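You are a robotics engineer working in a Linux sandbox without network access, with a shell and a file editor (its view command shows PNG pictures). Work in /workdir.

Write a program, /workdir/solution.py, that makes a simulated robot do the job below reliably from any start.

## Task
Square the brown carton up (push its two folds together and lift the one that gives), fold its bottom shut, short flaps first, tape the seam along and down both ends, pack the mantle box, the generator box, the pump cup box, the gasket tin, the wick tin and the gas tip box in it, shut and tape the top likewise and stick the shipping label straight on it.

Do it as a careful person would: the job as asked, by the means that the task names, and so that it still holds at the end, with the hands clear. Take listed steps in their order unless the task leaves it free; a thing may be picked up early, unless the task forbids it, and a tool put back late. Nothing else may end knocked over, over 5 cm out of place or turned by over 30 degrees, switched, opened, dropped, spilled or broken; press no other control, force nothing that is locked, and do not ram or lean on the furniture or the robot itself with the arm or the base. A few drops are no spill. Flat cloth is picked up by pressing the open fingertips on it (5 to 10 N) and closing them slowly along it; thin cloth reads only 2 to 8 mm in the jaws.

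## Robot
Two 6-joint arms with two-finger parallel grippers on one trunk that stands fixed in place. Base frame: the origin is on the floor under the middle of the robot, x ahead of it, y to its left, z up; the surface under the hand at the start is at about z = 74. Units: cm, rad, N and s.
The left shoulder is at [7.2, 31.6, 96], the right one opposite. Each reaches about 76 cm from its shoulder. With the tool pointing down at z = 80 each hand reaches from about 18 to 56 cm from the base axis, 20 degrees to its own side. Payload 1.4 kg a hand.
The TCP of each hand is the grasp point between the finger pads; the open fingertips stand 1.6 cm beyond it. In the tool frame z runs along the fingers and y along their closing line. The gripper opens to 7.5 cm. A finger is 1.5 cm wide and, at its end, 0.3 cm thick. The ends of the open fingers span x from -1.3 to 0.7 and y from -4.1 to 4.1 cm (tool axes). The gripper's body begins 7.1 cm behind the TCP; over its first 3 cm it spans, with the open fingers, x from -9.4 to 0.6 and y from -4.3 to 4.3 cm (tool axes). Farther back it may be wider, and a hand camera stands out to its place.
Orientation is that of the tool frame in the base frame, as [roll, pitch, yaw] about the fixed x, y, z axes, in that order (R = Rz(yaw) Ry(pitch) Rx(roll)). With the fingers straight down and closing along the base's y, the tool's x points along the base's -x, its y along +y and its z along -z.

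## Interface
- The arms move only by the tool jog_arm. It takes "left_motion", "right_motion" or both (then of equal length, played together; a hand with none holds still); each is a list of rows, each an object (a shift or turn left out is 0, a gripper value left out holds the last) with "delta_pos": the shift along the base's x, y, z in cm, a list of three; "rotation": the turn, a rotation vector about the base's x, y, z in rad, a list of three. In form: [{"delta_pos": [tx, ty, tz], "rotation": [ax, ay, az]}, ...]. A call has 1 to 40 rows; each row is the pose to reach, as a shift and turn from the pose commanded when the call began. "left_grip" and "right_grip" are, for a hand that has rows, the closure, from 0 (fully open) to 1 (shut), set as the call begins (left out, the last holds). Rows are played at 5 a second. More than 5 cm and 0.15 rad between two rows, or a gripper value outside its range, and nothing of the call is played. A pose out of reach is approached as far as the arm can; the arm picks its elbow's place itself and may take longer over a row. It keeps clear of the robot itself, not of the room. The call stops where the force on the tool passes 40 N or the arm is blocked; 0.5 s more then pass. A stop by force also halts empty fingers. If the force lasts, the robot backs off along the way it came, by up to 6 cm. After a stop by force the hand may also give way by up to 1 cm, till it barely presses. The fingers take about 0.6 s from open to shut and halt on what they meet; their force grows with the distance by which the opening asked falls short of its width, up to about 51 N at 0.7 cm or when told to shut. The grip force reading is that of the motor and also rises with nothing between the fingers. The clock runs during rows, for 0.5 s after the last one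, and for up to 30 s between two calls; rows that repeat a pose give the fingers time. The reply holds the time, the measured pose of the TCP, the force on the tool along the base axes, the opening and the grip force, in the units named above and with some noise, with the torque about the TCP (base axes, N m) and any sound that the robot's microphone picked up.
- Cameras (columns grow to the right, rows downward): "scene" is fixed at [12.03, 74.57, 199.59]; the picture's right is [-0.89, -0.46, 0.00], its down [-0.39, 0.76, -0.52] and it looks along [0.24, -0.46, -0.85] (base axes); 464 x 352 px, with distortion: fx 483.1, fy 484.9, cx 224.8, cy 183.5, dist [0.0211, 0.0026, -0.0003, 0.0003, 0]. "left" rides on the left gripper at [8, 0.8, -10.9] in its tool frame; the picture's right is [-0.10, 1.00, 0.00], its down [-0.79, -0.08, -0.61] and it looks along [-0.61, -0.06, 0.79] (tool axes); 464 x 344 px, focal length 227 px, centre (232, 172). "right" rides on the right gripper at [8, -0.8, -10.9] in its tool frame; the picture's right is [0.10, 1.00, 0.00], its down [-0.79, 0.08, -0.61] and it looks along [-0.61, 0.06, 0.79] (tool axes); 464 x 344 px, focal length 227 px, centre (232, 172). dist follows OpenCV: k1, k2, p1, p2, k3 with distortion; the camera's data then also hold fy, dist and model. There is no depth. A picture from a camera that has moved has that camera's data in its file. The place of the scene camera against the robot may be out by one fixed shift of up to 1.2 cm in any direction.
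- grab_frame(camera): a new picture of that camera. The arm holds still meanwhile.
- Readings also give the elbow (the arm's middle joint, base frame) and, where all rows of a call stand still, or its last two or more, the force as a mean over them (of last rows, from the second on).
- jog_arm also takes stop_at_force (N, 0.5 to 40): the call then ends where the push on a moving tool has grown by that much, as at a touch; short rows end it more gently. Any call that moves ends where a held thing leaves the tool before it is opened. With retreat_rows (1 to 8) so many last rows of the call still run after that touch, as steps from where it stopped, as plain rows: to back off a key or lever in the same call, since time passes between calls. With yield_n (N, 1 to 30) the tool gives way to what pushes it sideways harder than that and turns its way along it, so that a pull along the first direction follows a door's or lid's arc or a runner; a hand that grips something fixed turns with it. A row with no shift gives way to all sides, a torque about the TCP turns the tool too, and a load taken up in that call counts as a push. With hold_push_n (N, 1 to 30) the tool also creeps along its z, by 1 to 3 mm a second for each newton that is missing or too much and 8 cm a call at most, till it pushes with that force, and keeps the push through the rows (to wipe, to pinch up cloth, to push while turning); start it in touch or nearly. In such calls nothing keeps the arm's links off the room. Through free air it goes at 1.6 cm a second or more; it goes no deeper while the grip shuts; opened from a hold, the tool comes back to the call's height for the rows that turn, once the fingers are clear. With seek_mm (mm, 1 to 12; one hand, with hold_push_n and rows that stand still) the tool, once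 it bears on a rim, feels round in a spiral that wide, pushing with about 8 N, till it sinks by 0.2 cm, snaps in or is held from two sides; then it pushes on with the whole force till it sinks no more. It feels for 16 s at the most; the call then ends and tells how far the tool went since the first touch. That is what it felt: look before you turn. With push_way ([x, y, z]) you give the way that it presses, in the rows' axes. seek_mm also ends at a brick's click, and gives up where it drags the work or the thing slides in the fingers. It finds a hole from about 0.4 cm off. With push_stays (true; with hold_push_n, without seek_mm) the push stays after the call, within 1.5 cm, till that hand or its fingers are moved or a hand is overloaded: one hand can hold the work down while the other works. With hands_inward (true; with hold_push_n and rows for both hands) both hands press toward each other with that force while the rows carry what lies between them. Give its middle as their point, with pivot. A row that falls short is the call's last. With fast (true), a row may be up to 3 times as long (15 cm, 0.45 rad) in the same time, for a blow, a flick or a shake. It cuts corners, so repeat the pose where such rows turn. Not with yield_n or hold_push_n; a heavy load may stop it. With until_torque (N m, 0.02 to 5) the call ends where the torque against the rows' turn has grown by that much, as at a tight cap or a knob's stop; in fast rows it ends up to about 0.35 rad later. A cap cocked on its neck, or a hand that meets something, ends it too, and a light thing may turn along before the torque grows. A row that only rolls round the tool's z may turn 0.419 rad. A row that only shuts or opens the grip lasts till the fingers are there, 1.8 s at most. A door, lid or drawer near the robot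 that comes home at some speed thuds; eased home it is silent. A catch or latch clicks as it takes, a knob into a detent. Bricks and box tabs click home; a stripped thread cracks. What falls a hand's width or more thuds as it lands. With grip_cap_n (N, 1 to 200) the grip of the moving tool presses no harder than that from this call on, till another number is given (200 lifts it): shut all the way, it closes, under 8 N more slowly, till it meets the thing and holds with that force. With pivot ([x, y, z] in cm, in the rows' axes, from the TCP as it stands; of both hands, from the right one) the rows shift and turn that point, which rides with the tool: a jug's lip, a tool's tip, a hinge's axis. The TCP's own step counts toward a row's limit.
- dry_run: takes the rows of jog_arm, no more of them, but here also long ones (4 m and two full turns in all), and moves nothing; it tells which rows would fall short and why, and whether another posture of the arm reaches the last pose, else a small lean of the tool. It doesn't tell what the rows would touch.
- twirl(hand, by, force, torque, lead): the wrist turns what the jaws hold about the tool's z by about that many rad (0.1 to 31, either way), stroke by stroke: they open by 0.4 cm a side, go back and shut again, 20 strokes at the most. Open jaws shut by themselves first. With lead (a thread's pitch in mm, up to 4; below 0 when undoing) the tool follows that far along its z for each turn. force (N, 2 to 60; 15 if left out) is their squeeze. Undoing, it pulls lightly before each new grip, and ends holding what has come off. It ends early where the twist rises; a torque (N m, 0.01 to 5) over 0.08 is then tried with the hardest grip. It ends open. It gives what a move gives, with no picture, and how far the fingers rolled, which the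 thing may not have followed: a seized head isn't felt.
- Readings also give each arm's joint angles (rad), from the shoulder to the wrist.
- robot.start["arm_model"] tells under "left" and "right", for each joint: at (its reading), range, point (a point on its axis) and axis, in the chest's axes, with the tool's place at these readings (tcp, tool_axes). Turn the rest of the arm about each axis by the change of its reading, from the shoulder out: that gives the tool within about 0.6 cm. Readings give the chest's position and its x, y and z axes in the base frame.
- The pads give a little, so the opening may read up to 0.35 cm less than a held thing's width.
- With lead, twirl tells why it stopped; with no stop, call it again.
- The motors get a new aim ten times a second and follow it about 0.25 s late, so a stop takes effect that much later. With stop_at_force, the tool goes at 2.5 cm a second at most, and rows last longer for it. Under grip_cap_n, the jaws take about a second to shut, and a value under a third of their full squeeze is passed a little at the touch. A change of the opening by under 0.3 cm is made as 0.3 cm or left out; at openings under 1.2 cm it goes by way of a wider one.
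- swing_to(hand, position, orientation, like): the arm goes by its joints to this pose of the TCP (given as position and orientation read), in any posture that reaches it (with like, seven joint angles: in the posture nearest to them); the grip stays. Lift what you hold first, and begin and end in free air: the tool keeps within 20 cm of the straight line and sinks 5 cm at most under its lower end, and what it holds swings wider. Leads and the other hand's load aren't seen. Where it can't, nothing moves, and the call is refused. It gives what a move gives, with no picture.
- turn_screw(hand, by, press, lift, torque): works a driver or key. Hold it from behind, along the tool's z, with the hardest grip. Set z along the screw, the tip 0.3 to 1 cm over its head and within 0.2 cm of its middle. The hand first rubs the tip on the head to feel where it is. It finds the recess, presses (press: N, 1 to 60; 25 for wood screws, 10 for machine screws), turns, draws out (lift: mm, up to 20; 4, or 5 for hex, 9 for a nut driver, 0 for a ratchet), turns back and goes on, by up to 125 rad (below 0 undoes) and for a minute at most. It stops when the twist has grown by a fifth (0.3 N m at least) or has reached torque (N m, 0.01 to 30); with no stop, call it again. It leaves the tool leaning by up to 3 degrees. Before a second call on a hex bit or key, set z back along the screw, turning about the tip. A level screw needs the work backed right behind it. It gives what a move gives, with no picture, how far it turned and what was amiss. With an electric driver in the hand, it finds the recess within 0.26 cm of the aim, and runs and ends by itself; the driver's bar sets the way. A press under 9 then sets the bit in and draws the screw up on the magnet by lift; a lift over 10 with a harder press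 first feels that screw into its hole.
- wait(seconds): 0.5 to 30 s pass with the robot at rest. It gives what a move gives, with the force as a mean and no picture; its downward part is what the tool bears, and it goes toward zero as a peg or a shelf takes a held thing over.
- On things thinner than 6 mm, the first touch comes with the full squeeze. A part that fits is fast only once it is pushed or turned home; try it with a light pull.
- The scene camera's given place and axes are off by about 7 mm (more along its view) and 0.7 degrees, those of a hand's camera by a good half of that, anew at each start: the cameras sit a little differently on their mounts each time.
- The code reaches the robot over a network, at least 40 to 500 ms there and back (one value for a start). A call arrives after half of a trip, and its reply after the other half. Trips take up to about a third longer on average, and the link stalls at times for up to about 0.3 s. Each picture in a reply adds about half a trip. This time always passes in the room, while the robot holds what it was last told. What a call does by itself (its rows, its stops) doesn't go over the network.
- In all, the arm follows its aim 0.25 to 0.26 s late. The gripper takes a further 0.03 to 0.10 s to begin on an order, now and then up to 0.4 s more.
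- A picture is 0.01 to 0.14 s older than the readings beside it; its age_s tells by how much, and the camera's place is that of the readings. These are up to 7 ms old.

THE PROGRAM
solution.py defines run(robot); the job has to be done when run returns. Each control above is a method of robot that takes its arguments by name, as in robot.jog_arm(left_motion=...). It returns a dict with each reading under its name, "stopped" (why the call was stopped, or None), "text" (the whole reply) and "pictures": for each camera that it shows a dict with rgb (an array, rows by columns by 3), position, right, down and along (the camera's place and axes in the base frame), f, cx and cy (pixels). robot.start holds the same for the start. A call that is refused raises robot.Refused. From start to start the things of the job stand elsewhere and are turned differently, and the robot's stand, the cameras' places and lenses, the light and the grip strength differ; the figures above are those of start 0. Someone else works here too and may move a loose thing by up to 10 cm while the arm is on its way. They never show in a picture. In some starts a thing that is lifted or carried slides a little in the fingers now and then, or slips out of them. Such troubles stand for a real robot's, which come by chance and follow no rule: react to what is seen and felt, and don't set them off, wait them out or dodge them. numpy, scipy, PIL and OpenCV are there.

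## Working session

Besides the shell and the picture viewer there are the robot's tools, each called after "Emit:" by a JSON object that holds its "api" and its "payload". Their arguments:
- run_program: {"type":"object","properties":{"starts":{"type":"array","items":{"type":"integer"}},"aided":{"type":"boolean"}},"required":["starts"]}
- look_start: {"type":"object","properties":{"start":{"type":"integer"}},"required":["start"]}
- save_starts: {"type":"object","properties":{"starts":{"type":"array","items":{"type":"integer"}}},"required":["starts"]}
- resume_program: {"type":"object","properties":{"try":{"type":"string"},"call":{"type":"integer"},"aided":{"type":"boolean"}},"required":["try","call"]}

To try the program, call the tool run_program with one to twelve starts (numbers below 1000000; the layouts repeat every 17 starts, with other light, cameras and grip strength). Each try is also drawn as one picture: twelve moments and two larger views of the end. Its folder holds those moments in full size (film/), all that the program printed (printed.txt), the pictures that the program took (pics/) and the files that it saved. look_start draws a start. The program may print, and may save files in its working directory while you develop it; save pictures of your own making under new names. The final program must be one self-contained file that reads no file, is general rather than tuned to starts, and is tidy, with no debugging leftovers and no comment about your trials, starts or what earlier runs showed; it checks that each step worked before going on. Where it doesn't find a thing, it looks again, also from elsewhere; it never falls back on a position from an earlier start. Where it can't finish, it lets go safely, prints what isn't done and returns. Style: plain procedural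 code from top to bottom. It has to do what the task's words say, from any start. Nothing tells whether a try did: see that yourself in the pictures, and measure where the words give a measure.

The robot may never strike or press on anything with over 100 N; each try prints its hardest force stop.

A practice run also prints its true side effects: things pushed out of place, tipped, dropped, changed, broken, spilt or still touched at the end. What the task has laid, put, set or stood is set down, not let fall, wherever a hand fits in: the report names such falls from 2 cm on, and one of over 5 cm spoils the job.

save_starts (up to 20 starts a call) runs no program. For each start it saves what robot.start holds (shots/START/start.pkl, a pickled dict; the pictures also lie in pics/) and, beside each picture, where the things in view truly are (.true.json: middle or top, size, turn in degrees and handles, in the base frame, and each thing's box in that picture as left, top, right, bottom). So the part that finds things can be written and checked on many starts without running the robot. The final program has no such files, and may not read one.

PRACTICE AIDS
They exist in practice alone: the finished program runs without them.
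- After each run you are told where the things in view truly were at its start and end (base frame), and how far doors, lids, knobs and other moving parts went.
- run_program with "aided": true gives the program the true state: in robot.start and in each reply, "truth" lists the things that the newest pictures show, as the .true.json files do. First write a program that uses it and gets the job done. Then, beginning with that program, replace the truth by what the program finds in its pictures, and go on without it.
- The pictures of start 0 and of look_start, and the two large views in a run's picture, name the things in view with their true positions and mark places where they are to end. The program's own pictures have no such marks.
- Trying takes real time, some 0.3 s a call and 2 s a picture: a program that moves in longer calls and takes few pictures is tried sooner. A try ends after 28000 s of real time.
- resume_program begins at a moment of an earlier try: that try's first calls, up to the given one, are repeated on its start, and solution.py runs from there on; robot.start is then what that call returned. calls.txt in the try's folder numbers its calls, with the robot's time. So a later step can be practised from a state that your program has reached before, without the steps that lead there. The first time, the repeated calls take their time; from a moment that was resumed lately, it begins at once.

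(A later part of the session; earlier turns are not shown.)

```bash
cd /workdir; cat p/p3_views.py p/p4_fit.py
```

```text
# ---------------------------------------------------------------- pictures

FOCAL, CENTRE = 227.2, vec(231.5, 171.5)
MOUNT = {hand: (vec(8.0, 0.8 * s, -10.93), tool(vec(-0.6093, -0.0598 * s, 0.7907), vec(-0.0977 * s, 0.9952, 0)))
         for hand, s in SIDE.items()}
FINGER_ENDS = np.array([[0.6, -3.9, 1.5], [0.6, 3.86, 1.5]])          # of the open jaws, in the tool's axes
MARK = vec(46.5, 24, 75)
OWN_HAND = np.array([[168, 128], [186, 148], [182, 235], [275, 235], [275, 148], [292, 125], [320, 150], [400, 205],
                     [435, 260], [464, 344], [0, 344], [20, 265], [60, 210], [140, 152]])

white = {hand: np.zeros(2) for hand in SIDE}                 # each camera's colour cast


def make_view(hand, picture, jaws_open=True):
    """A picture with the joint readings that it was taken at and a mask of what the hand leaves free."""
    place, axes = MOUNT[hand]
    R = np.array([picture[key] for key in ('right', 'down', 'along')]).T @ axes.T
    q = inverse(hand, np.array(picture['position']) - R @ place + base_error[hand], R)
    rgb = np.asarray(picture['rgb'], np.uint8)
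    free = np.ones(rgb.shape[:2], np.uint8)
    cv2.fillPoly(free, [OWN_HAND], 0)
    if not jaws_open:
        free[125:, 100:364] = 0
    view = {'hand': hand, 'q': q + give(own_weight(hand, q)), 'rgb': rgb, 'free': free}
    view['camera'] = camera_pose(view)
    return view


def mounted(hand):
    """The camera's place and axes in the tool's."""
    return MOUNT[hand][0] + mount_error[hand][:3], MOUNT[hand][1] @ rotation(mount_error[hand][3:])


def camera_pose(view):
    p, R = forward(view['hand'], view['q'] + joint_error[view['hand']])[:2]
    place, axes = mounted(view['hand'])
    return p + R @ place, R @ axes


def project(camera, points):
    """Pixels of points; those behind the camera land far outside the picture."""
    local = (points - camera[0]) @ camera[1]
    return np.where(local[..., 2:] > 1, CENTRE + FOCAL * local[..., :2] / np.maximum(local[..., 2:], 1), -9999)


def sample(image, pixels):
    """Values of an image at an array of pixels with two leading axes; 0 outside."""
    return cv2.remap(image, pixels.astype(np.float32), None, cv2.INTER_LINEAR)


def features(view):
    """Rays to and descriptors of the distinct points of a picture."""
    points, codes = cv2.SIFT_create(0, 3, 0.015).detectAndCompute(cv2.cvtColor(view['rgb'], cv2.COLOR_RGB2GRAY), view['free'])
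    if len(points) < 2:
        return np.zeros((2, 3)) + Z, np.zeros((2, 128))
    rays = np.c_[(np.array([point.pt for point in points]) - 0.25 - CENTRE) / FOCAL, np.ones(len(points))]
    return rays / np.linalg.norm(rays, axis=1, keepdims=True), np.sqrt(codes / codes.sum(1, keepdims=True))


def epipolar(cameras, pairs):
    """By how many pixels each pair of rays misses meeting."""
    i, j, a, b = pairs
    places, axes = (np.array(part) for part in zip(*cameras))
    a, b, base = np.einsum('nij,nj->ni', axes[i], a), np.einsum('nij,nj->ni', axes[j], b), places[j] - places[i]
    return FOCAL * (np.cross(a, b) * base).sum(1) / np.sqrt((np.cross(base, a) ** 2 + np.cross(base, b) ** 2).sum(1))


def match(views):
    """Pairs of rays from two views that seem to show the same point."""
    found = [features(view) for view in views]
    parts = []
    for i, (rays, codes) in enumerate(found):
        for j, (other_rays, other_codes) in enumerate(found[:i]):
            unlike = 1 - codes @ other_codes.T
            best, two = unlike.argmin(1), np.partition(unlike, 1, axis=1)
            sure = (two[:, 0] < 0.6 * two[:, 1]) & (unlike.argmin(0)[best] == np.arange(len(best)))
            parts.append((np.full(sure.sum(), i), np.full(sure.sum(), j), rays[sure], other_rays[best[sure]]))
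    pairs = [np.concatenate(part) for part in zip(*parts)]
    near = np.abs(epipolar([view['camera'] for view in views], pairs)) < 28
    return [part[near] for part in pairs]


def finger_ends(views):
    """Pixels of the two fingertips, which stay dark while the background changes."""
    bright = np.percentile([view['rgb'].max(2) for view in views], 85, axis=0).astype(np.float32)
    ends = []
    for column, row in project(MOUNT[views[0]['hand']], FINGER_ENDS).round().astype(int):
        patch = cv2.resize(bright[row - 16:row + 24, column - 20:column + 20], None, fx=4, fy=4)
        dark = patch < (np.percentile(patch, 3) + np.median(patch[:60])) / 2
        _, parts, sizes, _ = cv2.connectedComponentsWithStats(dark.astype(np.uint8))
        rows, columns = np.nonzero(parts == 1 + sizes[1:, cv2.CC_STAT_AREA].argmax())
        ends.append((column - 20.375 + columns[rows < rows.min() + 12].mean() / 4, row - 16.375 + rows.min() / 4))
    return np.array(ends)


def improve(misses, x, prior, spread, scale, trust):
    """One robust Gauss-Newton step. misses(x) are in pixels; those far beyond the scale count little."""
    r = misses(x)
    J = np.array([(misses(x + 1e-4 * spread * e) - r) / 1e-4 for e in np.eye(len(x))]).T
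    weights = trust / scale ** 2 / (1 + (r / scale) ** 2) ** 2
    return x - spread * np.linalg.solve(J.T @ (J * weights[:, None]) + np.eye(len(x)), J.T @ (weights * r) + (x - prior) / spread)


def look(hand):
    picture = link['robot'].grab_frame(camera=hand)['pictures'][hand]
    return make_view(hand, picture, width(hand) > OPEN - 0.5)


def viewpoint(hand, target, offset):
    """A pose that puts the camera at an offset from the target and shows that clear of the fingers."""
    for nearer in (0, 3, 6, 9, 12):
        place = target + offset - nearer * outward(hand, target + offset)
        sight = tool(target - place, -outward(hand, target) - Z)
        R = turn(sight[:, 1], 17) @ sight
        if margin(hand, place - R @ MOUNT[hand][0], R) > 0.06:
            break
    return place - R @ MOUNT[hand][0], R


def watch(target, hands=SIDE, offset=vec(-16, 19, 26)):
    """Views of a place, each hand's from its own side."""
    swing({hand: [viewpoint(hand, target, offset * (1, SIDE[hand], 1))] for hand in hands}, jaws=dict.fromkeys(hands, OPEN), hold=3)
    for hand in hands:
        if np.linalg.norm(pose(hand)[0] - aim[hand][0]) > 1:
            restart(hand)
    return [look(hand) for hand in hands]


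def adopt(errors):
    """Set the errors of both arms. The readings are true, or nearly so, at one mark on the table."""
    for hand, values in zip(SIDE, errors.reshape(2, -1)):
        joint_error[hand], mount_error[hand], base_error[hand] = values[:6], values[6:12], ZERO
        mark = MARK * (1, SIDE[hand], 1)
        q = inverse(hand, mark, tool(-Z, -X))
        base_error[hand] = mark + values[12:] - forward(hand, q + values[:6] + give(own_weight(hand, q)))[0]


def calibrate(views):
    """Find the errors of the joints' readings and of the cameras' mounts from how the views agree."""
    pairs = match(views)
    if len(pairs[0]) < 200:
        raise Trouble('the pictures show too little to calibrate the arms')
    ends = {hand: finger_ends([view for view in views if view['hand'] == hand]) for hand in SIDE}

    def misses(errors):
        adopt(errors)
        tips = [project(mounted(hand), FINGER_ENDS) - ends[hand] for hand in SIDE]
        return np.r_[epipolar([camera_pose(view) for view in views], pairs), np.tile(np.ravel(tips), 40) / 2]

    spread = np.tile(np.r_[np.radians([0.3, 0.3, 0.3, 2, 1.7, 2]), [0.25] * 3, [0.004] * 3, [0.2] * 3], 2)
    errors = np.zeros(len(spread))
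    for scale in (20, 14, 10, 6, 4, 3, 2, 1.5, 1, 1):
        errors = improve(misses, errors, 0, spread, scale, 0.08)
    agreed = np.median(np.abs(misses(errors))) < 1.5
    for hand in SIDE:
        command[hand] = (command[hand][0] + base_error[hand], command[hand][1])
        aim[hand] = pose(hand) + (ZERO,)
    for view in views:
        view['camera'] = camera_pose(view)
    if not agreed:
        raise Trouble('the views do not agree')


# ---------------------------------------------------------------- finding things

HUES = {'tan': (57, 24, 0.16), 'red': (5, 24, 0.25), 'blue': (-125, 45, 0.13), 'green': (135, 35, 0.14),
        'yellow': (81, 11, 0.55), 'orange': (58, 18, 0.75)}          # hue, its tolerance, least saturation


def ramp(values, middle, span):
    return np.clip((values - middle) / span + 0.5, 0, 1)


def tones(view):
    return np.log(cv2.GaussianBlur(view['rgb'].astype(np.float32), (0, 0), 0.7) + 8)


def balance(views):
    """Take each camera's colour cast from the greys that fill most of its pictures."""
    for hand in SIDE:
        chroma = -np.diff(np.vstack([tones(view)[view['free'] > 0][::11] for view in views if view['hand'] == hand]))
        for radius in (0.25, 0.15, 0.1, 0.08, 0.08):
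            white[hand] = np.median(chroma[np.linalg.norm(chroma - white[hand], axis=1) < radius], axis=0)


def colour_map(view, colour):
    """How well each pixel has the colour, from 0 to 1."""
    if view.get('map for') != colour:
        tone = tones(view)
        a, b = np.moveaxis(-np.diff(tone) - white[view['hand']].astype(np.float32), 2, 0)
        saturation = np.hypot(a, b)
        if colour in HUES:
            hue, tolerance, least = HUES[colour]
            off = np.abs(wrapped(np.degrees(np.arctan2(b, a)) - hue))
            likeness = ramp(saturation, least, 0.6 * least) * ramp(-off, -tolerance, 0.6 * tolerance)
        else:
            wood = tone[..., 1][colour_map(view, 'tan') * view['free'] > 0.5]
            light = tone[..., 1] - (np.percentile(wood, 65) if len(wood) > 500 else np.median(tone[..., 1]))
            shade = {'white': ramp(light, 0.22, 0.15), 'black': ramp(-light, 0.4, 0.3), 'plain': 1}[colour]
            likeness = ramp(-saturation, -0.16, 0.1) * shade
        view['map'], view['map for'] = likeness, colour
    return view['map']


def edge_maps(view, colour, blur):
    """The slope of the colour's map, and the strength of any edges by twice their direction."""
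    if 'edges' not in view:
        tone = tones(view)
        planes = np.dstack([tone.mean(2), -1.5 * np.diff(tone)])
        dx, dy = (cv2.Sobel(planes, -1, i, 1 - i, scale=1 / 8) for i in (1, 0))
        doubled = np.dstack([(dx * dx - dy * dy).sum(2), 2 * (dx * dy).sum(2)])
        size = np.linalg.norm(doubled, axis=2, keepdims=True) ** 0.5
        view['edges'] = doubled / (size + 0.01) / (size + 0.07)
    if view.get('maps for') != (colour, blur):
        slopes = [cv2.Sobel(colour_map(view, colour), -1, i, 1 - i, scale=1 / 8) for i in (1, 0)]
        maps = np.dstack(slopes + [0.35 * view['edges']]) * view['free'][..., None]
        view['maps'], view['maps for'] = cv2.GaussianBlur(maps, (0, 0), blur) * np.float32(2.5 * math.hypot(blur, 1)), (colour, blur)
    return view['maps']


def covered(rays, corners, faces, before=np.inf):
    """Which rays meet one of the faces before so many of their lengths; all as seen from the camera."""
    hidden = np.zeros(len(rays), bool)
    for face in faces:
        v = corners[face]
        sides = np.cross(v, np.roll(v, -1, 0))
        normal = sides.sum(0)
        depth = normal @ v[0]
        hidden |= (rays @ sides.T * depth > 0).all(1) & (abs(depth) < before * np.abs(rays @ normal) + 1e-9)
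    return hidden


def spots_along(corners, edges, count):
    """About so many points on the edges: for each its two corners, and how far it lies from the first to the second."""
    lengths = [np.linalg.norm(corners[i] - corners[j]) for i, j in edges]
    spots = [(i, j, (k + 0.5) / n) for (i, j), length in zip(edges, lengths)
             for n in [math.ceil(count * length / sum(lengths))] for k in range(n)]
    return [np.array(column) for column in zip(*spots)]


def support(shapes, faces, spots, views, colour, blur):
    """How well the views bear out the edges of each of some like shapes, which is about 1 at best."""
    first, second, part = spots
    along = shapes[:, second] - shapes[:, first]
    points = shapes[:, first] + along * part[:, None]
    scores, count = np.zeros(len(shapes)), len(part) / 8
    for view in views:
        place = view['camera'][0]
        rays, corners = points[0] - place, shapes[0] - place
        seen = (sample(view['free'], project(view['camera'], points[:1]))[0] > 0) & ~covered(rays, corners, faces, 0.985)
        if seen.sum() < 5:
            continue
        across = np.cross(along[0, seen], rays[seen])
        across *= 0.008 * np.linalg.norm(rays[seen], axis=1, keepdims=True) / np.linalg.norm(across, axis=1, keepdims=True)
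        inward = 1.0 * covered(rays[seen] + across, corners, faces) - covered(rays[seen] - across, corners, faces)
        pixels = project(view['camera'], points[:, seen])
        tangent = project(view['camera'], points[:, seen] + 0.01 * along[:, seen]) - pixels
        dx, dy = np.moveaxis(tangent / (np.linalg.norm(tangent, axis=2, keepdims=True) + 1e-9), 2, 0)
        maps = np.moveaxis(sample(edge_maps(view, colour, blur), pixels), 2, 0)
        scores += (inward * (maps[0] * dy - maps[1] * dx) + maps[2] * (dy * dy - dx * dx) - 2 * maps[3] * dx * dy).sum(1) / 2
        count += seen.sum()
    return scores / count


def fit(model, x, spread, views, colour, rounds=16):
    """Fit a model, which maps parameters to corners and faces, to the views. Gives the parameters and their support."""
    x, scatter, random = np.array(x, float), np.diag(np.square(spread)), np.random.default_rng(0)
    prior = x.copy()
    corners, faces = model(x)
    spots = spots_along(corners, sorted({tuple(sorted(pair)) for face in faces for pair in zip(face, face[1:] + face[:1])}), 220)
    for blur in np.repeat([5, 3, 1.7, 0.8], rounds // 4):
        tries = np.vstack([x, random.multivariate_normal(x, scatter, 50 + 25 * len(x))])
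        scores = support(np.array([model(one)[0] for one in tries]), faces, spots, views, colour, blur)
        scores -= 0.004 * (((tries - prior) / spread) ** 2).sum(1)
        best = tries[np.argsort(-scores)[:len(tries) // 10]]
        scatter = 0.3 * scatter + 0.7 * (best - x).T @ (best - x) / len(best)
        x = best.mean(0)
    return x, scores.max()


def best_fit(model, starts, spread, views, colour, rounds=16):
    return max((fit(model, x, spread, views, colour, rounds) for x in starts), key=lambda found: found[1])


def prism(outline, low, high):
    """Corners and faces of an upright solid."""
    n = len(outline)
    sides = [[k, (k + 1) % n, n + (k + 1) % n, n + k] for k in range(n)]
    return np.vstack([outline + high * Z, outline + low * Z]), [list(range(n))] + (sides if low < high else [])


def rectangle(length, breadth):
    return np.array([[1, 1, 0], [-1, 1, 0], [-1, -1, 0], [1, -1, 0]]) * vec(length, breadth, 0) / 2


def circle(diameter):
    return np.array([[cos(angle), sin(angle), 0] for angle in range(0, 360, 24)]) * diameter / 2


def joined(*solids):
    starts = np.cumsum([0] + [len(corners) for corners, _ in solids])
    return (np.vstack([corners for corners, _ in solids]),
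            [[start + k for k in face] for start, (_, faces) in zip(starts, solids) for face in faces])


def placed(solid):
    """The model of a rigid thing, whose parameters are its x, y, heading and, if given, a change of height."""
    return lambda x: (solid[0] @ turn(Z, x[2]).T + vec(x[0], x[1], sum(x[3:])), solid[1])


CELL = 0.4
GRID = np.dstack(np.meshgrid(np.arange(14, 90, CELL), np.arange(-76, 76, CELL), [0], indexing='ij'))


def overhead(views, colour, height):
    """How well each cell of the grid has the colour, supposing that it lies at the height."""
    total, weight = 0, 0.05
    points = GRID + height * Z
    for view in views:
        pixels, sight = project(view['camera'], points), view['camera'][0] - points
        steep = sample(view['free'], pixels) * (sight[..., 2] / np.linalg.norm(sight, axis=2)) ** 4
        total, weight = total + steep * sample(colour_map(view, colour), pixels), weight + steep
    return (total / weight).astype(np.float32)


def likeliest(plan, outline, headings, allowed=1, rim=1.6):
    """Where and how turned an outline or a solid covers most of a plan, and least around it: x, y and heading."""
    corners, faces = outline if isinstance(outline, tuple) else prism(outline, 0, 0)
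    reach = math.ceil((np.linalg.norm(level(corners), axis=1).max() + rim) / CELL) + 2
    best = []
    for angle in headings:
        inner = np.zeros((2 * reach + 1,) * 2, np.uint8)
        cells = (corners @ turn(Z, angle).T)[:, 1::-1] / CELL + reach
        for face in faces:
            cv2.fillPoly(inner, [cells[face].round().astype(np.int32)], 1)
        around = (cv2.distanceTransform(1 - inner, cv2.DIST_L2, 3) < rim / CELL) & (inner == 0)
        response = cv2.filter2D(plan, -1, inner / inner.sum() - around / around.sum(), borderType=cv2.BORDER_CONSTANT) * allowed
        best.append((*GRID.reshape(-1, 3)[response.argmax(), :2], angle, response.max()))
    return np.array(max(best, key=lambda one: one[3]))
```

```bash
cd /workdir; cat p/p5_things.py p/p6_job.py
```

```text
# ---------------------------------------------------------------- the things of the job

ORDER = {'mantle box': ('red', 7, 5, 3), 'generator box': ('blue', 9, 2.6, 2.4), 'pump cup box': ('green', 5, 4, 2.8),
         'gasket tin': ('yellow', 5, 5, 2.4), 'wick tin': ('black', 4.2, 4.2, 3.2), 'gas tip box': ('white', 4.2, 3.6, 2.6)}
ORDER_BOARD, TOOL_BOARD, FLAT, LABEL = rectangle(21, 32), rectangle(35, 30), rectangle(25.1, 37), rectangle(11.4, 7.6)
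FEEDER_TOP, GUN_MIDDLE = 82.7, 78.1

# The gun's red handle and hub as it lies, from its roller. The flat carton's short panel lies along its +y.
GUN = joined(prism(rectangle(12.6, 2.15) + vec(-22.85, 3.08, 0), 76.7, 79.5), prism(circle(7.3) + vec(-10.5, 5.86, 0), 80.45, 80.45))
FLAT_CARTON = joined(prism(rectangle(25.1, 21.75) - 7.625 * Y, 75.2, 75.2), prism(rectangle(24.8, 14.7) + 11.15 * Y, 74.9, 74.9))


def within(centre, radius):
    return np.linalg.norm(GRID[..., :2] - centre[:2], axis=2) < radius


def inside(outline, place, margin=0):
    """The cells of the grid that a rectangle covers, with a margin."""
    return (np.abs((GRID - vec(place[0], place[1], 0)) @ turn(Z, place[2])) <= outline.max(0) + margin).all(2)


def fit_item(name, views, guess):
    colour, length, breadth, height = ORDER[name]
    solid = prism(circle(length) if 'tin' in name else rectangle(length, breadth), BOARD + height * (colour == 'white'), BOARD + height)
    starts = [np.r_[guess[:2], guess[2] + quarter, 0] for quarter in (0, 90)[:1 + (0 < length - breadth < 1.5)]]
    return best_fit(placed(solid), starts, [0.6, 0.6, 8, 0.15], views, colour)


def find_item(name, views, allowed):
    colour, length, breadth, height = ORDER[name]
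    outline, headings = (circle(length), [0]) if 'tin' in name else (rectangle(length, breadth), range(0, 180, 15))
    return fit_item(name, views, likeliest(overhead(views, colour, BOARD + height - 0.5), outline, headings, allowed))


def find_gun(views, allowed):
    guess = likeliest(overhead(views, 'red', 80), GUN, range(-60, 61, 6), allowed)
    return fit(placed(GUN), guess[:3], [0.8, 0.8, 3], views, 'red')


def find_label(views, allowed):
    guess = likeliest(overhead(views, 'white', FEEDER_TOP), LABEL, range(-45, 46, 9), allowed)
    return fit(placed(prism(LABEL, FEEDER_TOP, FEEDER_TOP)), np.r_[guess[:3], 0], [0.7, 0.7, 5, 0.2], views, 'white')


def find_board(outline, views, allowed, headings):
    guess = likeliest(overhead(views, 'tan', BOARD), outline, headings, allowed, rim=2.5)
    return fit(placed(prism(outline, TABLE, BOARD)), guess[:3], [1, 1, 3], views, 'tan')


def find_flat(views, allowed):
    guess = likeliest(overhead(views, 'tan', 75) * allowed, FLAT, range(-90, 90, 4), rim=2.5)
    return best_fit(placed(FLAT_CARTON), [guess[:3], guess[:3] + (0, 0, 180)], [0.8, 0.8, 2.5], views, 'tan')


def sheet_foot(views):
    """How near the instruction sheet comes."""
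    sheet = cv2.erode(overhead(views, 'white', TABLE), np.ones((3, 15))) > 0.5
    return GRID[..., 0][sheet & (np.abs(GRID[..., 1]) < 18) & (GRID[..., 0] > 60)].min(initial=80) - CELL


def open_carton(rim):
    """The model of a standing carton: its x, y, heading and shear, and how far its far, near, left and right flaps are folded."""
    def model(x):
        ahead, left = direction(x[2]), direction(x[2] + 90 + x[3])
        corners, faces = prism(vec(x[0], x[1], 0) + rectangle(22.6, 15.6)[:, :2] @ (ahead, left), TABLE, rim)
        flaps = []
        for (i, j), angle, drop in zip(((3, 0), (1, 2), (0, 1), (2, 3)), x[4:], (CARD, CARD, 0, 0)):
            along = unit(corners[j] - corners[i])
            inward = cross(Z, along)
            a, b = corners[[i, j]] + 0.15 * inward - drop * Z + np.outer((0.3 + drop, -0.3 - drop), along)
            reach = FLAP * (Z * cos(angle) + inward * sin(angle))
            flaps.append((np.array([a, b, b + reach, a + reach]), [[0, 1, 2, 3]]))
        return joined((corners, faces[1:]), *flaps)
    return model


# ---------------------------------------------------------------- looking round

SURVEY = np.array([[0.89, -0.22, 1.59, 1.32, 2.13, -0.49], [0.68, -0.19, 1.93, 1.4, 2.36, -1.0],
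                   [1.0, -0.06, 2.47, 1.24, 2.45, -0.47], [0.62, 0.11, 2.37, -0.23, 2.34, -1.66],
                   [0.08, 0.66, 0.88, 1.41, 1.03, -0.98], [0.34, 0.55, 0.97, 1.18, 1.64, 0.56],
                   [0.08, 0.74, 0.95, 1.42, 0.82, 1.33], [-0.22, 0.34, 1.34, 1.13, 1.52, 1.49],
                   [0.08, 0.56, 1.49, 0.59, 0.85, 1.43], [0.06, -0.27, 2.52, 0.27, 1.02, 1.28],
                   [-0.53, -0.58, 2.1, 1.18, 0.96, 0.71], [-0.38, -0.31, 1.56, 1.35, 1.28, 0.3]])
known = {}                        # where things were seen last, or are expected: x, y, heading and more


def survey():
    views = []
    for q in SURVEY:
        swing({hand: [forward(hand, q)[:2]] for hand in SIDE}, jaws=dict.fromkeys(SIDE, OPEN), hold=3)
        views += [look(hand) for hand in SIDE]
    calibrate(views)
    balance(views)
    take_stock(views)


def take_stock(views):
    def note(name, found):
        known[name] = found[0]

    coloured = [name for name in ORDER if ORDER[name][0] in HUES]
    for name in coloured:
        note(name, find_item(name, views, GRID[..., 1] > 0))
    middle = np.median([known[name] for name in coloured], axis=0)
    note('order board', find_board(ORDER_BOARD, views, within(middle, 9), range(0, 180, 4)))
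    for name in ORDER.keys() - coloured:
        note(name, find_item(name, views, inside(ORDER_BOARD, known['order board'])))
    note('gun', find_gun(views, GRID[..., 1] < 0))
    note('label', find_label(views, within(known['gun'][:2] - (14, 10), 16)))
    note('tool board', find_board(TOOL_BOARD, views, within(known['label'][:2] + (0.5, 8.5), 4), known['label'][2] + np.arange(-6, 7, 2)))
    known['sheet'] = sheet_foot(views)
    known['table edge'] = known['tool board'][0] - 19.5
    note('flat', find_flat(views, room_map() > 0))


def room_map():
    """How far each cell between the boards is from them."""
    between_boards = (GRID[..., 1] > known['tool board'][1]) & (GRID[..., 1] < known['order board'][1])
    free = between_boards & ~inside(ORDER_BOARD, known['order board']) & ~inside(TOOL_BOARD, known['tool board'])
    return CELL * (cv2.distanceTransform(free.astype(np.uint8), cv2.DIST_L2, 5) - cv2.distanceTransform(1 - free.astype(np.uint8), cv2.DIST_L2, 5))


def free_place(outline, wish, room=1.5):
    """The place beside the wished one where an outline has so much room between the boards, or the most."""
    rim = np.vstack([np.linspace(a, b, 40) for a, b in zip(outline, np.roll(outline, 1, 0))]) @ turn(Z, wish[2]).T
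    shifts = np.arange(-20, 20, 0.25)
    cells = (rim[:, :2] + wish[:2] + shifts[:, None, None] * Y[:2] - GRID[0, 0, :2]) / CELL
    rooms = sample(room_map(), cells[..., ::-1]).min(1)
    return wish + shifts[np.argmax(np.minimum(rooms, room) - 0.01 * np.abs(shifts))] * Y


def frame(place, z=0):
    """Middle, forward axis and left axis of something that lies level."""
    return vec(place[0], place[1], z), direction(place[2]), direction(place[2] + 90)


# ---------------------------------------------------------------- squaring the carton

def see_flat():
    for offset in (vec(-14, 19, 33), vec(-20, 14, 38), vec(-8, 22, 30)):
        views = watch(frame(known['flat'], TABLE)[0], offset=offset)
        place, score = fit(placed(FLAT_CARTON), known['flat'], [1.5, 1.5, 4], views, 'tan')
        if score < 0.33:
            place, score = find_flat(views, room_map() > 0)
        if score > 0.33:
            known['flat'] = vec(place[0], place[1], wrapped(place[2]))
            return known['flat']
    raise Trouble('the flat carton is not to be seen')


def drag_flat(start, goal):
    """Press a finger of each hand on the flat carton and slide it."""
    def spot(hand, place):
        return frame(place, 75)[0] + turn(Z, place[2] - (start[2] + goal[2]) / 2) @ vec(0, 13 * SIDE[hand], 0)

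    def press(place, up=0, force=0, drag=0):
        def waypoint(hand):
            p, way = spot(hand, place) + up * Z, unit(spot(hand, goal) - spot(hand, start))
            return leaning(hand, p, tool(tilted(outward(hand, p), 10), -X), drag * way - force * Z)
        return waypoint

    swing({hand: [press(start, 5)(hand)] for hand in SIDE}, jaws=dict.fromkeys(SIDE, 0))
    both(press(start, 1.2), step=1)
    both(press(start), press(start, 0, 7), step=0.4)
    both(*[press(place, 0, 7, 3) for place in np.linspace(start, goal, 5)], step=0.9, hold=2)
    both(press(goal), press(goal, 6), step=1.5)


def lay_out():
    """Bring the flat carton to where both hands can work on it."""
    for _ in range(5):
        place = see_flat()
        goal = free_place(FLAT, vec(min(51, known['sheet'] - 13.3), place[1], 0))
        if abs(place[0] - goal[0]) < 1.5 and abs(place[1] - goal[1]) < 2 and abs(place[2]) < 5:
            return
        drag_flat(place, goal)
        known['flat'] = goal
    raise Trouble('the flat carton does not slide into place')


def on_flap(ahead, left, pitch):
    """Axes for jaws that take the flat carton's near flap by its faces."""
    return tool(tilted(ahead, 90 - pitch) * cos(12) + left * sin(12), -left)


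def hook_flap():
    """Get a finger of the right hand under the upper layer's long flap while the left holds the carton, and grip it."""
    for _ in range(4):
        middle, ahead, left = frame(known['flat'], TABLE)
        R = on_flap(ahead, left, 33)

        def finger(along, up, force=ZERO, R=R, opening=OPEN):
            return tipped(middle - 6.5 * left + along * ahead + up * Z + (opening / 2 + 0.3) * R[:, 1] * np.sign(R[2, 1]), R, force)

        def pin(aside, up, force=0):
            return leaning('left', middle + (aside - 0.5) * left + 2.5 * ahead + up * Z, tool(0.45 * ahead - 0.9 * left - Z, -ahead), -force * Z)

        swing({'left': [pin(12, 10)], 'right': [finger(-13, 9)]}, jaws={'left': 0, 'right': OPEN})
        move({'left': [pin(0, 3)], 'right': [finger(-14, 2.5)]}, step=1.5)
        move({'left': [pin(0, 0.8), pin(0, 0.8, 12)], 'right': [finger(-14, 0.5), finger(-14, -0.9)]}, step=0.35, hold=1)
        floor = pose('right')[0][2] - finger(0, 0)[0][2]
        go('right', finger(-14, floor + 0.6), finger(-13, floor + 0.15), finger(-11, floor + 0.25), step=0.4)
        edge = (pose('right')[0] - finger(0, 0)[0]) @ ahead
        go('right', finger(edge + 0.1, floor + 1.4, ahead + Z), finger(edge + 3, floor + 0.9, 4 * ahead + Z), step=0.4)
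        depth = (pose('right')[0] - finger(0, 0)[0]) @ ahead
        go('right', finger(depth, floor + 0.7), step=0.4)
        go('left', pin(0, 0.8), pin(0, 4), pin(12, 10), step=2)
        go('right', finger(depth + 1.2, floor + 7.5, R=on_flap(ahead, left, 29), opening=0.4), jaws=0, step=1, hold=4)
        if 0.12 < width('right') < 0.45:
            return
        go('right', finger(depth, floor + 1.5), finger(-14.5, 1.5), finger(-14, 9), jaws=OPEN, step=0.8)
        lay_out()
    raise Trouble('the flap of the flat carton cannot be gripped')


def square_up():
    """Press the two folds toward each other and raise the upper layer, on past square because the card springs back."""
    _, ahead, left = frame(known['flat'])
    far = level(pose('right')[0]) + TABLE * Z + 24.7 * left + 23.5 * ahead            # where the left fold meets the table
    shift = far[1] - free_place(rectangle(25, 22), vec(far[0] - 12.5, min(far[1], 8) - 11, 0))[1] - 11

    def opened(angle, push=0, gap=0, up=0):
        pitch, bend = np.interp(angle, [15, 75], [24, 0]), np.interp(angle, [30, 75, 100, 130], [0, 12, 10, 13])
        along, normal = np.array([ahead, Z]) @ turn(left, pitch).T
        fold = far - 12.9 * along - np.interp(angle, [30, 90], [0, shift]) * left + CARD * normal
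        held = fold - (15 * cos(angle) + 9.5) * left - 12 * along + (15 * sin(angle) + 0.4 + 7 * sin(bend)) * normal
        stop = fold - 2 * along
        force = push * unit(held - stop + np.interp(angle, [0, 40], [4, 0]) * normal)
        R = tool(0.4 * ahead - np.interp(angle, [40, 100], [0.05, 0.8]) * left - Z, -ahead)
        tip = stop + (0.6 + gap) * left + R[:, 2] * min(stop[2] - 74.5, 3) / -R[2, 2]
        twist = turn(ahead, np.interp(angle, [2, 15, 40, 65], [0, 6, 6, 0]))
        return {'left': tipped(tip + up * Z, R, force),
                'right': (held, twist @ on_flap(ahead, left, pitch + bend), -force - np.interp(angle, [70, 100], [0, 7]) * Z)}.get

    swing({'left': [opened(2, gap=3.5, up=7)('left')], 'right': [opened(2)('right')]})
    go('left', opened(2, gap=3)('left'), step=1.5)
    go('left', opened(2)('left'), step=0.6)
    both(opened(2, 6), step=0.6)
    both(*[opened(angle, push) for angle, push in ((15, 7), (30, 8), (50, 8), (65, 7), (80, 6), (100, 4))], step=0.7, hold=2)
    both(opened(100, gap=5, up=4), opened(110, gap=12, up=10), opened(128, gap=17, up=18), step=1, hold=2)
    go('right', opened(110)('right'), opened(90)('right')[:2], step=1.2)
    if width('right') < 0.12:
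        raise Trouble('the carton slipped from the fingers')


def stand_up():
    """Hang the squared carton from its flap, turn it lengthwise and set it down bottom up."""
    def held(pitch, yaw):
        return turn(Z, -yaw) @ turn(Y, pitch) @ on_flap(X, Y, 0)

    known['carton'], known['rim'] = np.r_[folding_place(), 0, 0, 0, 0, -5], BOTTOM_UP
    middle, ahead, left = frame(known['carton'], 99.2)
    p, end, R = aim['right'][0], middle + ahead - 8.4 * left, held(96, 90 - known['carton'][2])
    go('right', (p + 7 * Z, held(25, 0)), (vec(39, p[1], 106), held(60, 0)), (vec(35, p[1] - 3, 105), held(76, 35)),
       (vec(38, end[1], 105), R), (end + 3 * Z, lean('right', end + 3 * Z, R, 0.04)), step=1.5, angle=0.07)
    go('right', (end, R), step=0.5, hold=2)
    grip('right', 3)
    go('right', (end + vec(-3, 0, 6), turn(Y, -10) @ R))
    see_carton((2, 2, 4, 10, 4, 4, 4, 6))
```

```bash
cd /workdir; cat p/p7_fold.py p/p8_tape.py
```

```text
# ---------------------------------------------------------------- folding the flaps

FAR, NEAR, LEFT, RIGHT = range(4)
BOTTOM_UP, UPRIGHT = 91.65, 84.3          # height of the upper creases


def see_carton(spread=(1.5, 1.5, 5, 1.5, 3, 3, 3, 3), hands=SIDE):
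    """Look where the standing carton is and how its flaps stand."""
    model, views = open_carton(known['rim']), []
    for offset in (vec(-15, 24, 26), vec(-22, 20, 32), vec(-6, 27, 28)):
        views += watch(frame(known['carton'], known['rim'])[0], hands, offset)
        place, score = fit(model, known['carton'], spread, views, 'tan', 24)
        if score < 0.2:
            starts = [known['carton'] + np.r_[x, y, np.zeros(6)] for x in (-7, 0, 7) for y in (-7, 0, 7)]
            rough = best_fit(model, starts, np.maximum(spread, (3, 3, 10, 0, 0, 0, 0, 0)), views, 'tan', 20)[0]
            place, score = best_fit(model, [place, rough], spread, views, 'tan', 24)
        if score > 0.165:
            known['carton'] = place
            return views
    raise Trouble('the carton is not to be seen')


def see_flap(side, expected):
    """Look how far a flap that was just worked on stands folded."""
    def evidence(angle):
        corners, faces = open_carton(known['rim'])(np.where(np.arange(8) == 4 + side, angle, known['carton']))
        face = faces[4 + side]
        spots = spots_along(corners, list(zip(face[1:], face[2:] + face[:1])), 48)
        return support(corners[None], faces, spots, views, 'tan', 2)[0] + 0.06 * (angle > expected - 12)

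    before, known['carton'][4 + side] = known['carton'][4 + side], expected
    views = see_carton()
    known['carton'][4 + side] = max(np.arange(before, min(expected + 32, 96), 3), key=evidence)


def taping_place():
    """Where the right arm can draw the gun over the whole seam, even after the long flaps' folding has pushed the carton on a little."""
    aside, top = free_place(rectangle(25, 17), vec(40, -6, 11), 1)[1] + 6, known['rim'] == UPRIGHT
    ahead = 0.7 * top + 0.2 * max(0, known['table edge'] - 31) - 0.15 * aside
    return free_place(rectangle(25, 17), vec(39.8 + ahead, aside - 6, 10.5 + 2 * top + 0.6 * aside), 1)


def folding_place():
    """Like the place for taping, but with the near wall on the table."""
    ahead = max(0, known['table edge'] - 30)
    return free_place(rectangle(25, 17), vec(41.5 + ahead, -6 + ahead, 6), 1)


def off_place(place, tolerance=(1.1, 1.5, 3.5)):
    """Whether the carton stands too far from a place."""
    return (np.abs(known['carton'][:3] - place) > tolerance).any()


def hinge(side, place=None):
    """The middle of a flap's crease, and the outward normal of the wall under it."""
    place = known['carton'] if place is None else place
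    middle, ahead, left = frame(place, known['rim'])
    across, sign = direction(place[2] + 90 + place[3]), 1 if side in (FAR, LEFT) else -1
    if side in (FAR, NEAR):
        return middle + sign * (HALF_LENGTH + CARD / 2) * ahead - CARD * Z, sign * cross(across, Z)
    return middle + sign * (HALF_WIDTH + CARD / 2) * across, sign * left


def on_arc(side, angle, radius, off=0):
    """A point on a flap that is folded by the angle, or so far off its outer face."""
    crease, out = hinge(side)
    return crease + radius * (Z * cos(angle) - out * sin(angle)) + off * (out * cos(angle) + Z * sin(angle))


def lead(sides, places):
    """Take the carton by upright flaps, one for each hand, and lead it through the places."""
    def edge(hand, place, up=0):
        crease, out = hinge(sides[hand], place)
        along = cross(out, Z) * (1 if sides[hand] == LEFT else -1)
        back = 3 if sides[hand] == NEAR else 0
        p = crease + (6.4 + up) * Z - (back + 0.5 * up) * along
        options = [(p, tool(tilted(along, pitch), -along)) for pitch in range(20 + 3 * back, 56, 3)]
        return max(options, key=lambda option: min(margin(hand, *option), 0.08))

    start = known['carton']
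    swing({hand: [edge(hand, start, 6) if hand in sides else parked(hand)] for hand in SIDE}, jaws=dict.fromkeys(sides, 5))
    move({hand: [edge(hand, start)] for hand in sides}, step=0.8)
    move({hand: [edge(hand, start)] for hand in sides}, jaws=dict.fromkeys(sides, 0), hold=4, grip_cap_n=200)
    if all(width(hand) > 0.12 for hand in sides):
        move({hand: [edge(hand, place, 0.3) for place in places] for hand in sides}, step=0.7, angle=0.04, hold=2)
        known['carton'] = np.r_[places[-1], start[4:]]
    move({hand: [edge(hand, known['carton'])] for hand in sides}, jaws=dict.fromkeys(sides, 3), hold=3)
    move({hand: [edge(hand, known['carton'], 6)] for hand in sides})
    see_carton((1.2, 1.2, 4, 2 * len(sides) - 1, 4, 4, 5, 5))


def carry_to(place):
    lead({'left': LEFT} if known['carton'][1] + place[1] > -4 else {'right': RIGHT}, [np.r_[place, known['carton'][3]]])


def true_up():
    """Work the walls to and fro till they stay square."""
    for _ in range(4):
        if abs(known['carton'][3]) < 4:
            return
        past = -13 * np.sign(known['carton'][3])
        lead({'left': NEAR, 'right': RIGHT}, [np.r_[folding_place(), shear] for shear in (past, 0)])
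    raise Trouble('the carton does not stay square')


def brace(hand, side, gap=0, up=0, force=0, place=None):
    """Fingertips against a wall, just under its crease."""
    crease, out = hinge(side, place)
    own = direction(heading(out) + 90) * np.sign(direction(heading(out) + 90)[1]) * SIDE[hand]
    if side == FAR:
        R, normal = tool(out - 0.28 * own - Z, -out), unit(out + Z)
        return leaning(hand, crease - 1.5 * own + 2.1 * R[:, 2] + (0.8 + gap) * normal + up * Z, R, -0.8 * force * normal)
    if side == NEAR:
        R, p = tool(-1.1 * out - 0.2 * own - Z, own), crease + (0.4 + gap) * out + (up - 1) * Z
    else:
        R, p = tool(-(1.5 if known['rim'] == BOTTOM_UP else 1.2) * out + 0.05 * up * X - Z, -Z), crease + (0.4 + gap) * out + (up - 1.8) * Z
    return leaning(hand, p + 0.4 * up * SIDE[hand] * Y, R, -force * out)


def fold_far_flap():
    """The left hand bears on the flap's edge and then on its face, while the right backs the near wall."""
    _, ahead, left = frame(known['carton'])

    def finger(angle, up=0, share=1):
        z = unit(np.interp(angle, [0, 40, 90], [0.95, 0.9, 0.35]) * ahead - 0.45 * left - Z)
        R, force = tool(z, left), -share * np.interp(angle, [0, 10, 30, 60, 90, 110], [7, 8, 6, 5, 6, 8]) * Z
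        if angle <= 40:
            return on_arc(FAR, angle, FLAP) + z + 0.4 * R[:, 1] * np.sign(R[2, 1]) + up * Z, R, force
        return leaning('left', on_arc(FAR, angle, 5, 0.4) + up * Z, R, force)

    swing({'right': [brace('right', NEAR, 3, 11)], 'left': [finger(0, 5, 0)]}, jaws=dict.fromkeys(SIDE, 0))
    move({'right': [brace('right', NEAR, 2.5), brace('right', NEAR)], 'left': [finger(0, 4, 0), finger(0, 3, 0)]}, step=1.3)
    go('left', finger(0, 0, 0), *[finger(angle) for angle in range(0, 121, 10)], step=0.6, hold=2)
    move({'left': [finger(100, 0, 0.4), finger(90, 0, 0), finger(80, 4, 0), finger(60, 9, 0)],
          'right': [brace('right', NEAR, gap, up) for gap, up in ((1, 0), (2, 0), (4, 5), (4, 11))]}, step=1.5)


def fold_flap(side):
    """One hand pushes the flap over while the other backs the opposite wall."""
    long = side != NEAR
    hand, other = ('left', 'right') if side == LEFT else ('right', 'left')
    crease, out = hinge(side)
    if long:                       # a level finger keeps its hold on the flap, so that the carton cannot tip
        way, camera = direction(-76 * SIDE[hand]), 0.6 * X - Z
        strokes = [(-0.5, 5, 82, 1, 0), (0.8, 5, 82, 7.5, 3.5), (2.5, 4.9, 80, 7, 4), (4, 4.3, 68, 4.5, 4.5), (4.9, 2.6, 52, 1.5, 5.5),
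                   (5.2, -0.4, 36, 0, 6.5)]
    else:
        way, camera = unit(0.4 * Y - out), out
        strokes = [(-0.5, 6.2, 57, 1, 0), (0.8, 6.2, 57, 5.5, 0.3), (2.8, 5.5, 54, 5, 1.3), (4.3, 4.4, 50, 3.4, 2.6), (5, 2.6, 45, 1.1, 4.1),
                   (5.2, 0.4, 38, 0, 4.9)]

    def finger(inward, up, pitch, push=0, press=0):
        return leaning(hand, crease - inward * out + up * Z, tool(tilted(way, pitch), camera), -push * out - press * Z)

    def backing(gap, up=0, push=0):
        return brace(other, side ^ 1, gap, up, 0.9 * push)

    swing({hand: [finger(-4, 11, 55)], other: [backing(2.5, 11)]}, jaws={hand: 0, other: 6 if long else 0})
    move({hand: [finger(-3, *strokes[0][1:3])], other: [backing(2.5)]}, step=2)
    move({hand: [finger(*stroke) for stroke in strokes],
          other: [backing(gap, 0, stroke[3]) for stroke, gap in zip(strokes, (0, 0, 0, 0, 1, 2))]}, step=0.6, angle=0.05, hold=2)
    move({hand: [finger(5, 2, 40), finger(2.5, 5.5, 45), finger(-1, 11, 45)], other: [backing(2.5, up) for up in (0, 2, 11)]}, step=1.5)


def crease_flap(side):
    """Pinch a folded short flap against its own wall, so that it springs back no higher than level."""
    crease, out = hinge(side)
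    left = frame(known['carton'])[2]

    def jaws(depth, inward, force=0):
        p, R, _ = leaning('right', crease - 3.6 * left - depth * Z, tool(-Z - 0.06 * left, -left))
        slant = max(depth, 0) * (R[:, 2] @ out) / -R[2, 2]
        return p + (0.7 * slant - inward) * out, R, -force * Z

    swing({'right': [jaws(-11, 1.3)], 'left': [parked('left')]}, jaws={'right': 5.2})
    go('right', jaws(-5, 1.3))
    for depth, inward, opening in ((-1.2, 1.3, 5.2), (-1.2, 1.1, 6.4), (2.4, 1.1, 6.4), (2.4, 1.1, 4.4), (4.9, 1.2, 4.4), (4.9, 0.8, 2)):
        go('right', jaws(depth, inward, 2.5), jaws=opening, step=0.6, hold=2)
    for depth, opening in ((4.6, 4.6), (3.4, 5.6), (1.8, 6.6), (-2, OPEN)):
        go('right', aim['right'][:2], jaws(depth, 1.3), jaws=opening, step=0.4)
    go('right', jaws(-11, 1.3))


def fold_flaps():
    """Short flaps first. Each step is chosen from how the flaps are seen to stand."""
    for _ in range(16):
        angles = known['carton'][4:]
        untouched = max(angles[LEFT], angles[RIGHT]) < 20
        creased = min(angles[FAR], angles[NEAR]) >= 79
        wanted = taping_place() if creased else folding_place()
        if untouched and (off_place(wanted) if creased else off_place(wanted, (3, 3, 9))):
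            carry_to(wanted)
            continue
        for side, least, expected, work in ((FAR, 40, 70, lambda _: fold_far_flap()), (NEAR, 35, 50, fold_flap),
                                            (NEAR, 79 * untouched, 88, crease_flap), (FAR, 79 * untouched, 88, crease_flap),
                                            (LEFT, 38, 50, fold_flap), (RIGHT, 38, 50, fold_flap)):
            if angles[side] < least:
                work(side)
                see_flap(side, expected)
                break
        else:
            return
    raise Trouble('the flaps do not fold')


# ---------------------------------------------------------------- taping

GUN_GRIP = vec(-19.3, 3.08, -0.4), tool(tilted(X, 15), -X)           # the hand on the handle, from the roller, in the gun's axes
GUN_SAG = 0.8                     # by so much the upright gun hangs lower than it was gripped

# Places of the roller: along the seam, above the top, the handle's tilt, and the force forward and down.
FAR_WALL = [(14.2, -5.4, 5, 0, 0), (12.7, -5.4, 5, 0, 0), (12.7, -5.4, 4, -6, 0)]
FIRST_TAB = [(12.7, -3.5, 7, -6, 0), (12.7, -1.3, 14, -6, 0), (12.7, -0.5, 15, -3, 0), (11.8, 1.2, 15, -1.5, 0), (9, 1.4, 15, 0, 0),
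             (9, 1.1, 15, 0, 9)]
SEAM = [(3, 1.1, 28, -1, 9), (-2.5, 1.1, 44, -1, 9)]
LAST_TAB = [(-11, 1.1, 48, -1, 7), (-11.3, 1.1, 50, 0, 0), (-13.4, 0, 52, 0, 0), (-14, -2.6, 52, 0, 0), (-12.55, -2.9, 52, 0, 0),
            (-12.55, -2.9, 52, 6, 0), (-12.55, -5.8, 52, 6, 0), (-12.55, -5.8, 28, 6, 0), (-12.55, -5.8, 28, 0, 0), (-17, -6, 22, 0, 0)]


def top_frame():
    return frame(known['carton'], known['rim'] + CARD)


def lying(place, up=0):
    """The hand's waypoint on the gun as that lies on its side."""
    axes = turn(Z, place[2])
    return frame(place, GUN_MIDDLE + up)[0] + axes @ (GUN_GRIP[0] + GUN_SAG * X), axes @ GUN_GRIP[1]


def rolling(along, up, tilt, push=0, press=0, aside=0):
    """The hand's waypoint with the gun's roller over the seam. The gun may turn a little where the arm needs that."""
    middle, ahead, left = top_frame()
    roller, nose = middle + along * ahead + aside * left + up * Z, tilted(ahead, tilt)
    options = []
    for angle in sorted(np.linspace(np.interp(along, (-8, 8), (0, -7)), np.interp(along, (0, 11), (10, 1)), 15), key=abs):
        axes = turn(Z, angle + 0.6 * aside) @ np.array([nose, cross(nose, left), -left]).T
        options.append((roller + axes @ GUN_GRIP[0], axes @ GUN_GRIP[1], push * ahead - press * Z))
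    return max(options, key=lambda option: min(margin('right', *option), 0.06))


def straddle(up, force=0, back=0, aside=0):
    """The left hand's fingertips on either side of the seam."""
    middle, ahead, left = top_frame()
    way = unit(ahead - 0.25 * left)
    return tipped(middle - (0.5 + back) * ahead + aside * left + up * Z, tool(tilted(way, 38 + 1.5 * up), -way), -force * Z)


def dab(along, aside, up, force=0):
    """The left hand's fingertips on the shut carton."""
    middle, ahead, left = top_frame()
    return leaning('left', middle + along * ahead + aside * left + up * Z, tool(tilted(direction(-80), 35), -Z), -force * Z)


def see_gun():
    views = []
    for offset in (vec(-16, -6, 26), vec(-22, -14, 32), vec(-8, -14, 30)):
        middle, nose, _ = frame(known['gun'], GUN_MIDDLE)
        views += watch(middle - 16 * nose, ['right'], offset)
        place, score = find_gun(views, within(known['gun'], 14 + 6 * (len(views) - 1)))
        if score > 0.4:
            known['gun'] = place
            return
    raise Trouble('the tape gun is not to be seen')


def take_gun():
    for _ in range(5):
        see_gun()
        p, R = lying(known['gun'])
        above = p - 3 * X + 9 * Z, turn(Y, -15) @ R
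        swing({'right': [above], 'left': [parked('left')]}, hold=3)
        place, score = fit(placed(GUN), known['gun'], [0.5, 0.5, 1.5], [look('right')], 'red')
        if score < 0.3 or np.abs(place - known['gun']).max() > 2:
            continue
        known.setdefault('gun home', known['gun'])
        go('right', (p - 3 * R[:, 2] + Z, R), jaws=6, step=1.5, grip_cap_n=200)
        go('right', (p, R), step=0.6, hold=2)
        grip('right', 0, hold=5)
        offset, axes = GUN_GRIP
        load['right'] = (5, (vec(-14, 4, 0) - offset) @ axes, -offset @ axes)
        if abs(width('right') - 2.15) < 0.4 and go('right', (p + 3 * Z, R), (p + 11 * Z, R), step=0.8, hold=2):
            return
        load['right'] = (0, ZERO, ZERO)
        grip('right', OPEN)
        go('right', above)
    raise Trouble('the tape gun cannot be picked up')


def gun_route(place):
    """From above the lying gun to upright beyond the carton."""
    p, R = lying(place, 19)
    return [(p - 4 * X, turn(Y, -12) @ R), rolling(16, 6.5, 55, aside=-19), rolling(15, 2.5, 28, aside=-10), rolling(15, -1.5, 16)]


def hold_flaps():
    swing({'left': [straddle(10)]}, jaws={'left': OPEN})
    go('left', straddle(5.5))
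    go('left', straddle(3, 1), straddle(1.3, 6), step=0.5)
    go('left', straddle(1.3, 7), jaws=3, hold=4)
    go('left', straddle(0, 13), hold=1)
    known['carton'][4:] = 90


def roll(places):
    """Lead the roller through the places; gives what was heard on the way."""
    heard.clear()
    if not go('right', *[rolling(*place) for place in places], step=0.5, angle=0.05, hold=2):
        raise Trouble('the tape gun was stopped')
    return set(heard)


def roller():
    """Where the roller is along the seam."""
    (p, R), (middle, ahead, _) = pose('right'), top_frame()
    return (p + R @ load['right'][2] - middle) @ ahead


def lay_tape():
    hold_flaps()
    go('right', *by_joints('right', aim['right'], *gun_route(known['gun'])), step=2, hold=2)
    roll(FAR_WALL)
    known['carton'][:2] += np.clip(roller() - 13, -1.2, 1.2) * top_frame()[1][:2]
    if 'rip' not in roll(FIRST_TAB):
        raise Trouble('the tape does not take hold')
    go('left', straddle(0), straddle(2.4, 0, 2, 1), straddle(3.4, 0, 2, 12), dab(3, 17, 6), step=1.5)
    roll(SEAM)
    go('left', dab(7.5, 2, 3), dab(7.5, 0.5, 1.5), jaws=0, step=2)
    go('left', dab(7.5, 0.5, 0), dab(7.5, 0.5, 0, 11), step=0.5)
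    if 'snap' not in roll(LAST_TAB):
        raise Trouble('the tape is not cut')
    go('left', dab(7.5, 0.5, 0), dab(7.5, 4, 4), dab(3, 22, 8), step=2)


def put_gun():
    home = known['gun home']
    route = [rolling(-15, 2.5, 30), rolling(-8, 5.5, 40), rolling(10, 7.5, 60, aside=-8), gun_route(home)[0], lying(home, 8)]
    go('right', *by_joints('right', aim['right'], *route), step=2.5, hold=2)
    settle('right')
    go('right', lying(home, 0.3), step=0.6)
    load['right'] = (0, ZERO, ZERO)
    go('right', lying(home), hold=8)
    grip('right', 5.3)
    p, R = lying(home)
    go('right', (p - 3 * R[:, 2] + Z, R), (p - 6 * R[:, 2] + 12 * Z, R))
    known['gun'] = home
    see_carton((1.5, 1, 4, 0.5, 0.1, 0.1, 2, 2))
```

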